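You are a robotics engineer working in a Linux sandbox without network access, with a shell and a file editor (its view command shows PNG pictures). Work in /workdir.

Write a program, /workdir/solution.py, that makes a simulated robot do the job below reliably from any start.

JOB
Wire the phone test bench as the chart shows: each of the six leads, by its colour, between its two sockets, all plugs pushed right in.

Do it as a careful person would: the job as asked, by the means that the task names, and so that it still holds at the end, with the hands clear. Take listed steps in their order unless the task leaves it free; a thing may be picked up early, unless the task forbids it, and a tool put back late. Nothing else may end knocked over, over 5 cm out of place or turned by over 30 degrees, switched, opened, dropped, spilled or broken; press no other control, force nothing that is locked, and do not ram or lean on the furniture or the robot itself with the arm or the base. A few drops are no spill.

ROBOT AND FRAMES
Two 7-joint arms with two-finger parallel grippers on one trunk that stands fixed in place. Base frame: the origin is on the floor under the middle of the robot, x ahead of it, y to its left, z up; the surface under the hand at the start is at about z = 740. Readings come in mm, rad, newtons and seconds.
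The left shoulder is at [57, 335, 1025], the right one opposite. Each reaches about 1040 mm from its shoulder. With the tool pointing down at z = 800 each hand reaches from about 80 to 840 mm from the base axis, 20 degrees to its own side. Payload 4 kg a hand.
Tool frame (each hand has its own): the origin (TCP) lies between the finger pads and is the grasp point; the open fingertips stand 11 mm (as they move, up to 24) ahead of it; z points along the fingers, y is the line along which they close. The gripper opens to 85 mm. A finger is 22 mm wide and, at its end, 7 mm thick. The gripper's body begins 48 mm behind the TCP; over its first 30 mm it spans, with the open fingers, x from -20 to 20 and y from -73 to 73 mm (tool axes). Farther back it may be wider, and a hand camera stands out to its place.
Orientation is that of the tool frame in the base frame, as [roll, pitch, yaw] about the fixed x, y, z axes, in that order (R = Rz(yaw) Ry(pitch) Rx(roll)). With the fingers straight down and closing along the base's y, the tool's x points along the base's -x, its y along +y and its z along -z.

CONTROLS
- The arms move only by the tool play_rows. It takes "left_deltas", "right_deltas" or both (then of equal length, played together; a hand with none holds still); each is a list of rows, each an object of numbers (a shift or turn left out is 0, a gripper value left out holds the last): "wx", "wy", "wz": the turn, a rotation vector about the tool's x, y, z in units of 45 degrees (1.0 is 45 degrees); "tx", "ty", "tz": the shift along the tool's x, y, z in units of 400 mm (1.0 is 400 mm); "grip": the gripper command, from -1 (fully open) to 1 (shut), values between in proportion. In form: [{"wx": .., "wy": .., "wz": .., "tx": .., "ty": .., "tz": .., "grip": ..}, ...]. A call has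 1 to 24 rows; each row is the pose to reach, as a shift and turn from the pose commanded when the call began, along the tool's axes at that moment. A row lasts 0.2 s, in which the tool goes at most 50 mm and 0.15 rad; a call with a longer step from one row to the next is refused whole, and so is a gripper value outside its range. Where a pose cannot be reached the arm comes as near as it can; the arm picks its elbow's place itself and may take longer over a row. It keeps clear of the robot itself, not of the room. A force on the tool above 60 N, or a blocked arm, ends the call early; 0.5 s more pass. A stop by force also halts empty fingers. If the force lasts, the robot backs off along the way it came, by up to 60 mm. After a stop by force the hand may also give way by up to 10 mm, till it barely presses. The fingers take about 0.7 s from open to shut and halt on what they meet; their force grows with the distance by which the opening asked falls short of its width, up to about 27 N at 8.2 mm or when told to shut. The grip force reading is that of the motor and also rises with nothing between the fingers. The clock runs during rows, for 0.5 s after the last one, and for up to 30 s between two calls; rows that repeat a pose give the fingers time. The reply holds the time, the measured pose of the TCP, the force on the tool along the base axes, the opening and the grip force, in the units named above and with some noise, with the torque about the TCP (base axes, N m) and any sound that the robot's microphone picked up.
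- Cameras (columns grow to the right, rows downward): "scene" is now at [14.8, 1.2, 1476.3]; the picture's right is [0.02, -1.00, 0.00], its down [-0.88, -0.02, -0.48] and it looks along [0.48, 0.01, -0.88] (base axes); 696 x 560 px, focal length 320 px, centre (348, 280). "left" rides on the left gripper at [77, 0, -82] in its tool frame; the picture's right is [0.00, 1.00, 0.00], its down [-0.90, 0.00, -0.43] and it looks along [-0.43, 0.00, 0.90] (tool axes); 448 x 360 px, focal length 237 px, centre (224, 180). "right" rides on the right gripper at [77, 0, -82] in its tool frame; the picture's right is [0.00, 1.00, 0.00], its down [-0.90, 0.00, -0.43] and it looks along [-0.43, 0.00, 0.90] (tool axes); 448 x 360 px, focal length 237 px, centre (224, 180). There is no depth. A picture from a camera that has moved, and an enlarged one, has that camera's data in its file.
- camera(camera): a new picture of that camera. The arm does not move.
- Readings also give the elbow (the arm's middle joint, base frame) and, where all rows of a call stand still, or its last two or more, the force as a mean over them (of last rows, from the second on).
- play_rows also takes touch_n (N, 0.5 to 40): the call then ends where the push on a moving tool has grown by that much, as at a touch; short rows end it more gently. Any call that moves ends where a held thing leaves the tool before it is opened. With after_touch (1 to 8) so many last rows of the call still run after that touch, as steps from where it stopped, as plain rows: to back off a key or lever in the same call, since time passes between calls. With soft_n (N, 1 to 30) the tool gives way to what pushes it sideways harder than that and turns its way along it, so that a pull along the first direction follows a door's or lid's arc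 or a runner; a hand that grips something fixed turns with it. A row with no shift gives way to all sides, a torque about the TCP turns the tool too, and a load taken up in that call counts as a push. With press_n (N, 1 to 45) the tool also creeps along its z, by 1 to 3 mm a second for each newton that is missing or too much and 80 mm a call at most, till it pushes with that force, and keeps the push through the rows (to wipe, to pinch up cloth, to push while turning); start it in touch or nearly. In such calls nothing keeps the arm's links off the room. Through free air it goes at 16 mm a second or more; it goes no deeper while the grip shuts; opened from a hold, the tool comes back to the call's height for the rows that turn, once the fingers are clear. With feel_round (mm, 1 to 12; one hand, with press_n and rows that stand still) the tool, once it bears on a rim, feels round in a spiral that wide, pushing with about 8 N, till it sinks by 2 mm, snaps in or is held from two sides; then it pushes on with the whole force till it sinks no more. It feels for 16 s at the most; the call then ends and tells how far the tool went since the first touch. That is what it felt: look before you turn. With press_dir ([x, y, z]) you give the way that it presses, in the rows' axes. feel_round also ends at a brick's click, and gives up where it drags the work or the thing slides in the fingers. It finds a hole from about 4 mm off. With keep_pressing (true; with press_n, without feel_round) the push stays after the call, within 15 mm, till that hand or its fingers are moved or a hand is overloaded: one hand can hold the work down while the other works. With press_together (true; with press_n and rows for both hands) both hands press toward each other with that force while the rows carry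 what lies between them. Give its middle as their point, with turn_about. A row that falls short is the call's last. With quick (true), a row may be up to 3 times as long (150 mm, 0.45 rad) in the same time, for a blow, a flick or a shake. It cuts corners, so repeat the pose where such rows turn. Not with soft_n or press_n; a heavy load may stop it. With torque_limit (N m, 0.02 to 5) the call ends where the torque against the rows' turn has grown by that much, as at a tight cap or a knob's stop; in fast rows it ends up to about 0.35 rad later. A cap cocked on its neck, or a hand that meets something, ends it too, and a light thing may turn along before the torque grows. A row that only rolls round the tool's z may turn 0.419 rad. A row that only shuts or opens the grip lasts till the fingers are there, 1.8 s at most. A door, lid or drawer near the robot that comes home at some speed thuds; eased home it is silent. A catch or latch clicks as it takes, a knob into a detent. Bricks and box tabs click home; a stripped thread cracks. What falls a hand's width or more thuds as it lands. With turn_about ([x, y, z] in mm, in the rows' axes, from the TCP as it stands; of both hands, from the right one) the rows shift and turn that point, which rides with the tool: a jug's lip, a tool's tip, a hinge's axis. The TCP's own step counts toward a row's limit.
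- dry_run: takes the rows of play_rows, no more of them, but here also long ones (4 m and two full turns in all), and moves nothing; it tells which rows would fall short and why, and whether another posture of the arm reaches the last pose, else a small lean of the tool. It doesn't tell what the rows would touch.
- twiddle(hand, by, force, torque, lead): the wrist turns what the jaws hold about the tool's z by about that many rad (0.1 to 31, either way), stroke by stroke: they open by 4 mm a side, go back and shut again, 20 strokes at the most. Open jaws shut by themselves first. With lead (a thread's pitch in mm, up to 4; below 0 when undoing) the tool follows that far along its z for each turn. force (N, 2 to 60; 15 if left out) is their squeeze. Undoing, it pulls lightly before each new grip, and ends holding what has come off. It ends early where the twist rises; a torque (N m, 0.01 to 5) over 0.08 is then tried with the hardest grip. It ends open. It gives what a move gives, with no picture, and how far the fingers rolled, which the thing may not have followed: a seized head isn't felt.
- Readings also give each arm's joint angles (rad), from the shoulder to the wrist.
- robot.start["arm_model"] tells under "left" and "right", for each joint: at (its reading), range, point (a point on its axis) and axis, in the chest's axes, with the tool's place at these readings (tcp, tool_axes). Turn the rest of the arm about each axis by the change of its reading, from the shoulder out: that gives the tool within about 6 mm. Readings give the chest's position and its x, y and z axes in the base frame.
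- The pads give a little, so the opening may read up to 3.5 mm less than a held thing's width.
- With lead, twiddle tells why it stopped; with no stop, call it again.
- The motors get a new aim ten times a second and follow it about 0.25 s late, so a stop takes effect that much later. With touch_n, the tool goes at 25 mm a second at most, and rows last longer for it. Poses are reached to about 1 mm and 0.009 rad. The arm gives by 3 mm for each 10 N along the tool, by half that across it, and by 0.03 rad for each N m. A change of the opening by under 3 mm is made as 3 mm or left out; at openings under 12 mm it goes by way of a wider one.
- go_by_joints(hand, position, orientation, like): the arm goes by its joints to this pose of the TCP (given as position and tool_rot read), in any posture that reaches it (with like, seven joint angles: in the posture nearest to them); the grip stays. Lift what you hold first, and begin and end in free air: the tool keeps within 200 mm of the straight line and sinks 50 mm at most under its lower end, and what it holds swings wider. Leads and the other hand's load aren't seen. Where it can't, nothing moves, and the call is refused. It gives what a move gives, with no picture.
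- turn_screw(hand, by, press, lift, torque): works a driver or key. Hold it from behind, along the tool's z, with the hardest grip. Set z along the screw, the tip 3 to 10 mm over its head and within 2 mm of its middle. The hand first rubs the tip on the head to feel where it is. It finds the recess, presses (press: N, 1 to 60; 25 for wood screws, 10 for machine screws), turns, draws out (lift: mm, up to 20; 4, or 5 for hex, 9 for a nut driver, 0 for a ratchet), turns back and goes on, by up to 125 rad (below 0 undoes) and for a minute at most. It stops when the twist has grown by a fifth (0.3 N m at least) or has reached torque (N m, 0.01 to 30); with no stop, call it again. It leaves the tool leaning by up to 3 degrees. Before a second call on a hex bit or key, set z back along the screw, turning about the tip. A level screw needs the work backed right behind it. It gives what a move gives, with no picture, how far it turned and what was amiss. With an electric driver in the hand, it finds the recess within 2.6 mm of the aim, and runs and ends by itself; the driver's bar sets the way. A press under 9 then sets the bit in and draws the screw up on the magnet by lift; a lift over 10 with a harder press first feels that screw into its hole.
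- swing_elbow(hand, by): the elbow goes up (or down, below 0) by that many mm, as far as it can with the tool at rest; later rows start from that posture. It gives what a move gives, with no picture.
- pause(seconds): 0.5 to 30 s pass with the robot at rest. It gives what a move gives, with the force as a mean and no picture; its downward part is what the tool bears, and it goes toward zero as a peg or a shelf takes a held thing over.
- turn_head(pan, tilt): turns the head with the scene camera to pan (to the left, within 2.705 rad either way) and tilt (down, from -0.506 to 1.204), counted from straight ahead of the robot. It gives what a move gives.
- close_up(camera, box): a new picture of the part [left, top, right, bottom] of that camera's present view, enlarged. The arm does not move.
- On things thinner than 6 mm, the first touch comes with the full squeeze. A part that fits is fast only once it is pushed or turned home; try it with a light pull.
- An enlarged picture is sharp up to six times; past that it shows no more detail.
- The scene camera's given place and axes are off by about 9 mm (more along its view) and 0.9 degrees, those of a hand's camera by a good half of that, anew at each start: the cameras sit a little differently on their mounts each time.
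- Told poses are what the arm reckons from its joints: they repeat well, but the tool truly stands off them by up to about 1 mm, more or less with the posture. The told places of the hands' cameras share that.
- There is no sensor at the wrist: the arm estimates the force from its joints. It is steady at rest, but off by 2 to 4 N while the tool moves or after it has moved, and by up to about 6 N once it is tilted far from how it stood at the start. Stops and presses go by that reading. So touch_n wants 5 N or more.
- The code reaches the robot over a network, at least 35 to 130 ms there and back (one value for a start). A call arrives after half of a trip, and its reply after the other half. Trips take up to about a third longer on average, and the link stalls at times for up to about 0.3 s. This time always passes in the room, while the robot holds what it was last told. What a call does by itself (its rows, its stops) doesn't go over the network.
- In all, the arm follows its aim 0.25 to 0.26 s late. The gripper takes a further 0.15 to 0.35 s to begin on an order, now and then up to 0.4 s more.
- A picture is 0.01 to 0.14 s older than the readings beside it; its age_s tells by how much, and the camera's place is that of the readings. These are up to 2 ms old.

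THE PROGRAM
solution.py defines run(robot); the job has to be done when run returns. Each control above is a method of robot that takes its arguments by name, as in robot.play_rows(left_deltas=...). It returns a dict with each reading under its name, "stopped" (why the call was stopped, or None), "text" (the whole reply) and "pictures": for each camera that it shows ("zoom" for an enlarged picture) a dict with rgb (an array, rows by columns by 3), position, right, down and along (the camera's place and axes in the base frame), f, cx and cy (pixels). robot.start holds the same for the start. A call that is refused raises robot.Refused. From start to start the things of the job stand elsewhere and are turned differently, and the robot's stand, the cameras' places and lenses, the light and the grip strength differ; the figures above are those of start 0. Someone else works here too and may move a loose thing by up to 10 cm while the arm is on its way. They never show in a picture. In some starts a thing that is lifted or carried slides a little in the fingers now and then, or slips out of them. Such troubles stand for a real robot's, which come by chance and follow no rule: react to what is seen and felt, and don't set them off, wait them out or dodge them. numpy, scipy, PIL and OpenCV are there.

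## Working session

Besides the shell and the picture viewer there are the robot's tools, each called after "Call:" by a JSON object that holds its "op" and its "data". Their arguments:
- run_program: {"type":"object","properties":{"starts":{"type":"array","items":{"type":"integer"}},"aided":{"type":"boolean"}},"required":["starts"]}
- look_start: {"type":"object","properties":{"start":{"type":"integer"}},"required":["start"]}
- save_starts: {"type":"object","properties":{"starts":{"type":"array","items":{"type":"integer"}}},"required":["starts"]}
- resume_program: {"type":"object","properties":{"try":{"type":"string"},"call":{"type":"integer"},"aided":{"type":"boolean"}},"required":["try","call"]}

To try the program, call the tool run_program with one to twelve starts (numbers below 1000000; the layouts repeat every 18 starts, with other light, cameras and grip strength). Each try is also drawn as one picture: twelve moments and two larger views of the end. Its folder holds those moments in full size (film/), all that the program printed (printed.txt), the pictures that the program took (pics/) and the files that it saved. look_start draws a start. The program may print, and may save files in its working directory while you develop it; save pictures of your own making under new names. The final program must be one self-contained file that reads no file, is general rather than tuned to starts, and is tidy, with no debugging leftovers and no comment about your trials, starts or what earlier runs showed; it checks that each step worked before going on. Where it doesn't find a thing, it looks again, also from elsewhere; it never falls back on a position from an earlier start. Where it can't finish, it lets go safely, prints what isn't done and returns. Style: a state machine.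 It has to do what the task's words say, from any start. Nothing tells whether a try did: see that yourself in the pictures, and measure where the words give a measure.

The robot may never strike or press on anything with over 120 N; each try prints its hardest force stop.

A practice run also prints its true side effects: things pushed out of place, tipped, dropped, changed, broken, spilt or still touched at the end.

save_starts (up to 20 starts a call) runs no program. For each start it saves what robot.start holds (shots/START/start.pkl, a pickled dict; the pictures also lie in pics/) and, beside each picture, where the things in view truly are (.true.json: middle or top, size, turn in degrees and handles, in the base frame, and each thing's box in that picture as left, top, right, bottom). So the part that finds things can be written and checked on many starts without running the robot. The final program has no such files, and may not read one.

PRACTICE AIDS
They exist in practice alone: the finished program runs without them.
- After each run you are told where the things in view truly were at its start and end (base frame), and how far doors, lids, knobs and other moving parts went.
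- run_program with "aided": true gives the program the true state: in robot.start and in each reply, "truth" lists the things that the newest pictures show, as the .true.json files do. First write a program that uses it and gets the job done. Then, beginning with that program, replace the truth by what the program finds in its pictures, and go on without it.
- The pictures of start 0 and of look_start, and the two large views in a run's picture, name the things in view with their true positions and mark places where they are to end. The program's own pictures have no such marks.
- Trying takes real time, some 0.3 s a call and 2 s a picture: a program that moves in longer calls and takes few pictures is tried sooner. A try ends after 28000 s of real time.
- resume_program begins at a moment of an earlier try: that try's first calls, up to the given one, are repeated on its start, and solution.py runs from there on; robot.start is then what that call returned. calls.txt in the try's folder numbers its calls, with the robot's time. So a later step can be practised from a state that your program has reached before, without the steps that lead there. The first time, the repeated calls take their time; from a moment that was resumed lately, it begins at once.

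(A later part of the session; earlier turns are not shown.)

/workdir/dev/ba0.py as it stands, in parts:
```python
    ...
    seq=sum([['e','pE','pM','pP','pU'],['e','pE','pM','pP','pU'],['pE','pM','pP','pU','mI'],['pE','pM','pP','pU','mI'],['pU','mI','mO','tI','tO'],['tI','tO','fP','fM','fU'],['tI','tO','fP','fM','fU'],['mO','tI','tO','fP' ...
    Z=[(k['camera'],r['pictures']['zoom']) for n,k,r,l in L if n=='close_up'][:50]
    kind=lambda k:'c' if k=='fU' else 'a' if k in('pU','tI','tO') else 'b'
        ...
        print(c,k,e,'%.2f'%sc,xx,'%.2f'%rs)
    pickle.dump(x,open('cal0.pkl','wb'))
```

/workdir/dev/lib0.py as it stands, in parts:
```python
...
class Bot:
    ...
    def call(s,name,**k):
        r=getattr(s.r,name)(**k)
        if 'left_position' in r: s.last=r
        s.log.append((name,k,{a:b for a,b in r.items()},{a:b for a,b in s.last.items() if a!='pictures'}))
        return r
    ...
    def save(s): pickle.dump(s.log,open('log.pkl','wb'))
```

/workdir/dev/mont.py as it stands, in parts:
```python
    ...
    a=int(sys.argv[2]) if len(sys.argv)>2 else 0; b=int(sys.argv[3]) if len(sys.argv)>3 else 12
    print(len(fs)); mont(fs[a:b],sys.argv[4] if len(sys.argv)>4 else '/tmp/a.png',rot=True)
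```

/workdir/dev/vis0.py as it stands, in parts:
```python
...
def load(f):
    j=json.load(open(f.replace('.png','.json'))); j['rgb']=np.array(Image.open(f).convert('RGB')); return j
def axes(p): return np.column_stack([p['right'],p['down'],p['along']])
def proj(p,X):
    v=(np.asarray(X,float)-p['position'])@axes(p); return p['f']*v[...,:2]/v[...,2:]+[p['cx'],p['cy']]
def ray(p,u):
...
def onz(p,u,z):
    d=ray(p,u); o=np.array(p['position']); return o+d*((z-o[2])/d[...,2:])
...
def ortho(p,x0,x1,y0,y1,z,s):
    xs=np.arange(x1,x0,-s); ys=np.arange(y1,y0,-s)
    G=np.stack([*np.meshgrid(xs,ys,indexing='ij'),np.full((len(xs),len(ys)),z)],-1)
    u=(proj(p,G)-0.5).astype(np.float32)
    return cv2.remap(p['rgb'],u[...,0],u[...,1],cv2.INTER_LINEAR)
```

View /tmp/b.png

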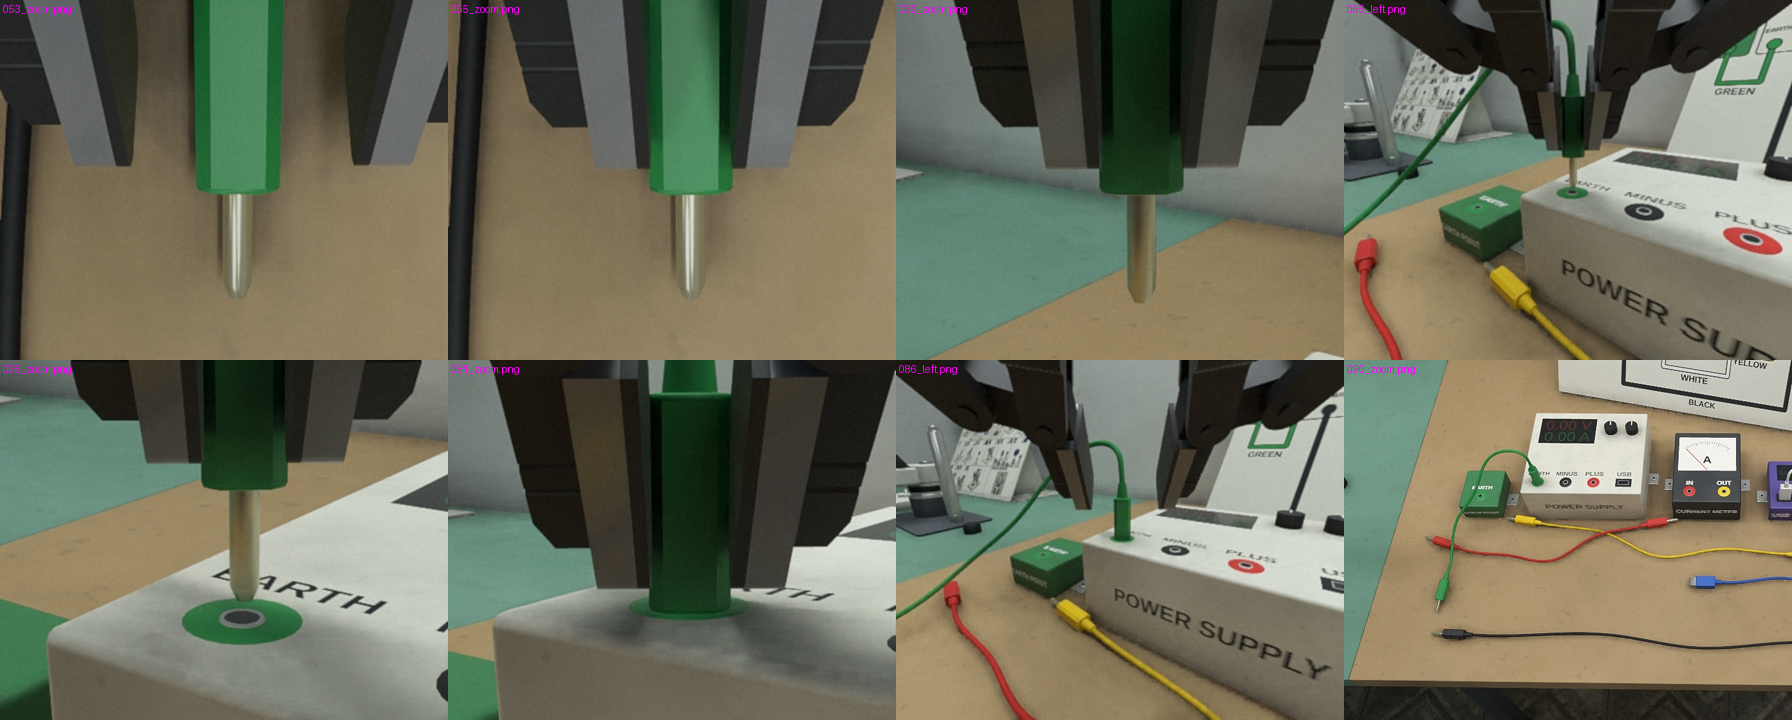

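```bash
cd /workdir/dev; python3 - <<'E'
from vis0 import *
from scipy.spatial.transform import Rotation as Rot
x=pickle.load(open('cal0.pkl','rb'))
def fix(p,d):
    q=dict(p); A=axes(p); q['position']=p['position']+A@d[:3]; q['right'],q['down'],q['along']=(A@Rot.from_rotvec(d[3:]/300).as_matrix()).T; return q
L=pickle.load(open('../runs/003_start0/log.pkl','rb'))
ims=[]
pics=[(r['pictures']['right'],l) for n,k,r,l in L if n=='camera' and k['camera']=='right'][-3:]
for (p,l),ax in zip(pics,[0,0,1]):
    p=fix(p,x[6:12]); t=np.array(l['left_position']); R=Rot.from_euler('xyz',l['left_tool_rot']).as_matrix()
    U,V=np.meshgrid(np.arange(-130,130,0.4),np.arange(-260,40,0.4))
    G=t+U[...,None]*R[:,ax]+V[...,None]*R[:,2]
    u=(proj(p,G)-0.5).astype(np.float32); im=cv2.remap(p['rgb'],u[...,0],u[...,1],cv2.INTER_CUBIC)
    im=(255*(im/255)**0.6).astype(np.uint8)
    for k in range(-120,130,20): cv2.line(im,(int((k+130)/.4),0),(int((k+130)/.4),750),(255,0,0) if k==0 else (0,200,200),1); cv2.putText(im,str(k),(int((k+130)/.4),745),0,0.4,(255,0,0))
    for k in range(-260,40,20): cv2.line(im,(0,int((k+260)/.4)),(650,int((k+260)/.4)),(255,0,0) if k==0 else (0,200,200),1); cv2.putText(im,str(k),(0,int((k+260)/.4)),0,0.4,(255,0,0))
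    ims.append(im)
Image.fromarray(np.hstack(ims)).save('/tmp/a.png')
# chart corners and box corners
p=load('../runs/003_start0/pics/024_right.png')
E
```

```text
(no output)
```

View /tmp/a.png

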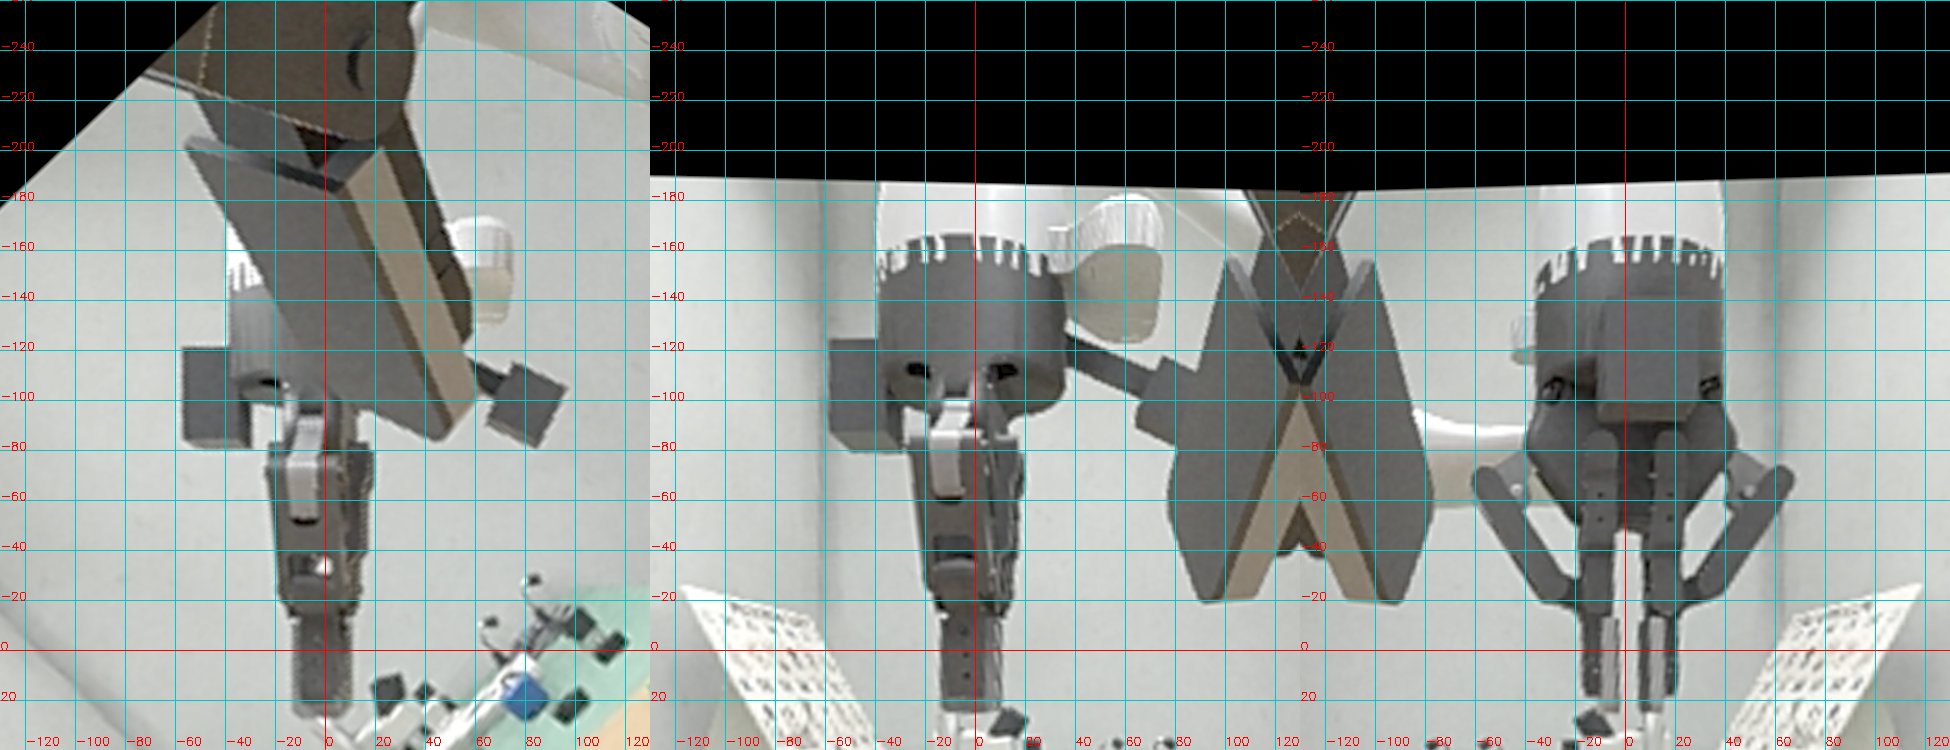

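```bash
cd /workdir/dev; python3 - <<'E'
from vis0 import *
from scipy.spatial.transform import Rotation as Rot
x=pickle.load(open('cal0.pkl','rb'))
def fix(p,d):
    q=dict(p); A=axes(p); q['position']=p['position']+A@d[:3]; q['right'],q['down'],q['along']=(A@Rot.from_rotvec(d[3:]/300).as_matrix()).T; return q
d='../runs/004_start0/pics/'
ims=[]
for f,c,z,y0 in [('003_left',0,770,230),('003_left',0,804,90),('033_left',0,786,-100),('042_right',1,771.5,-220),('042_right',1,773,-370)]:
    p=fix(load(d+f+'.png'),x[6*c:6*c+6]); im=ortho(p,470,660,y0,y0+200,z,0.5).copy()
    for k in range(480,660,20): cv2.line(im,(0,(660-k)*2),(400,(660-k)*2),(0,255,255),1); cv2.putText(im,str(k),(0,(660-k)*2),0,0.4,(255,0,0))
    for k in range(y0+10,y0+200,20): cv2.line(im,((y0+200-k)*2,0),((y0+200-k)*2,380),(0,255,255),1); cv2.putText(im,str(k),((y0+200-k)*2,375),0,0.35,(255,0,0))
    ims.append(im)
Image.fromarray(np.hstack(ims)).save('/tmp/a.png')
S=load(d+'000_scene.png'); R=fix(load('../runs/003_start0/pics/024_right.png'),x[6:12])
print('chart bottom',onz(S,[[268,187],[405,208]],740))
for u in ([265,71],): 
    for z in (950,1000,1050): print('top',onz(S,u,z))
print('post',onz(S,[116,238],745),[onz(S,[87,192],z) for z in (900,930,960)],'knobs',onz(S,[[150,234],[131,284]],750),'cloth',onz(S,[586,240],760))
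print('edge',onz(S,[[158,340],[545,344]],740),'plate',onz(S,[[150,377],[560,377]],740))
E
```

```text
chart bottom [[ 736.79  262.48  740.  ]
 [ 659.6  -157.58  740.  ]]
top [982.83 258.45 950.  ]
top [ 890.86  234.01 1000.  ]
top [ 798.9   209.57 1050.  ]
post [532.25 660.02 745.  ] [array([556.1 , 639.37, 900.  ]), array([527.92, 606.15, 930.  ]), array([499.75, 572.93, 960.  ])] knobs [[544.   565.24 750.  ]
 [385.82 564.66 750.  ]] cloth [ 537.34 -640.24  760.  ]
edge [[ 242.55  457.07  740.  ]
 [ 248.76 -460.37  740.  ]] plate [[ 156.75  449.29  740.  ]
 [ 172.8  -473.13  740.  ]]
```

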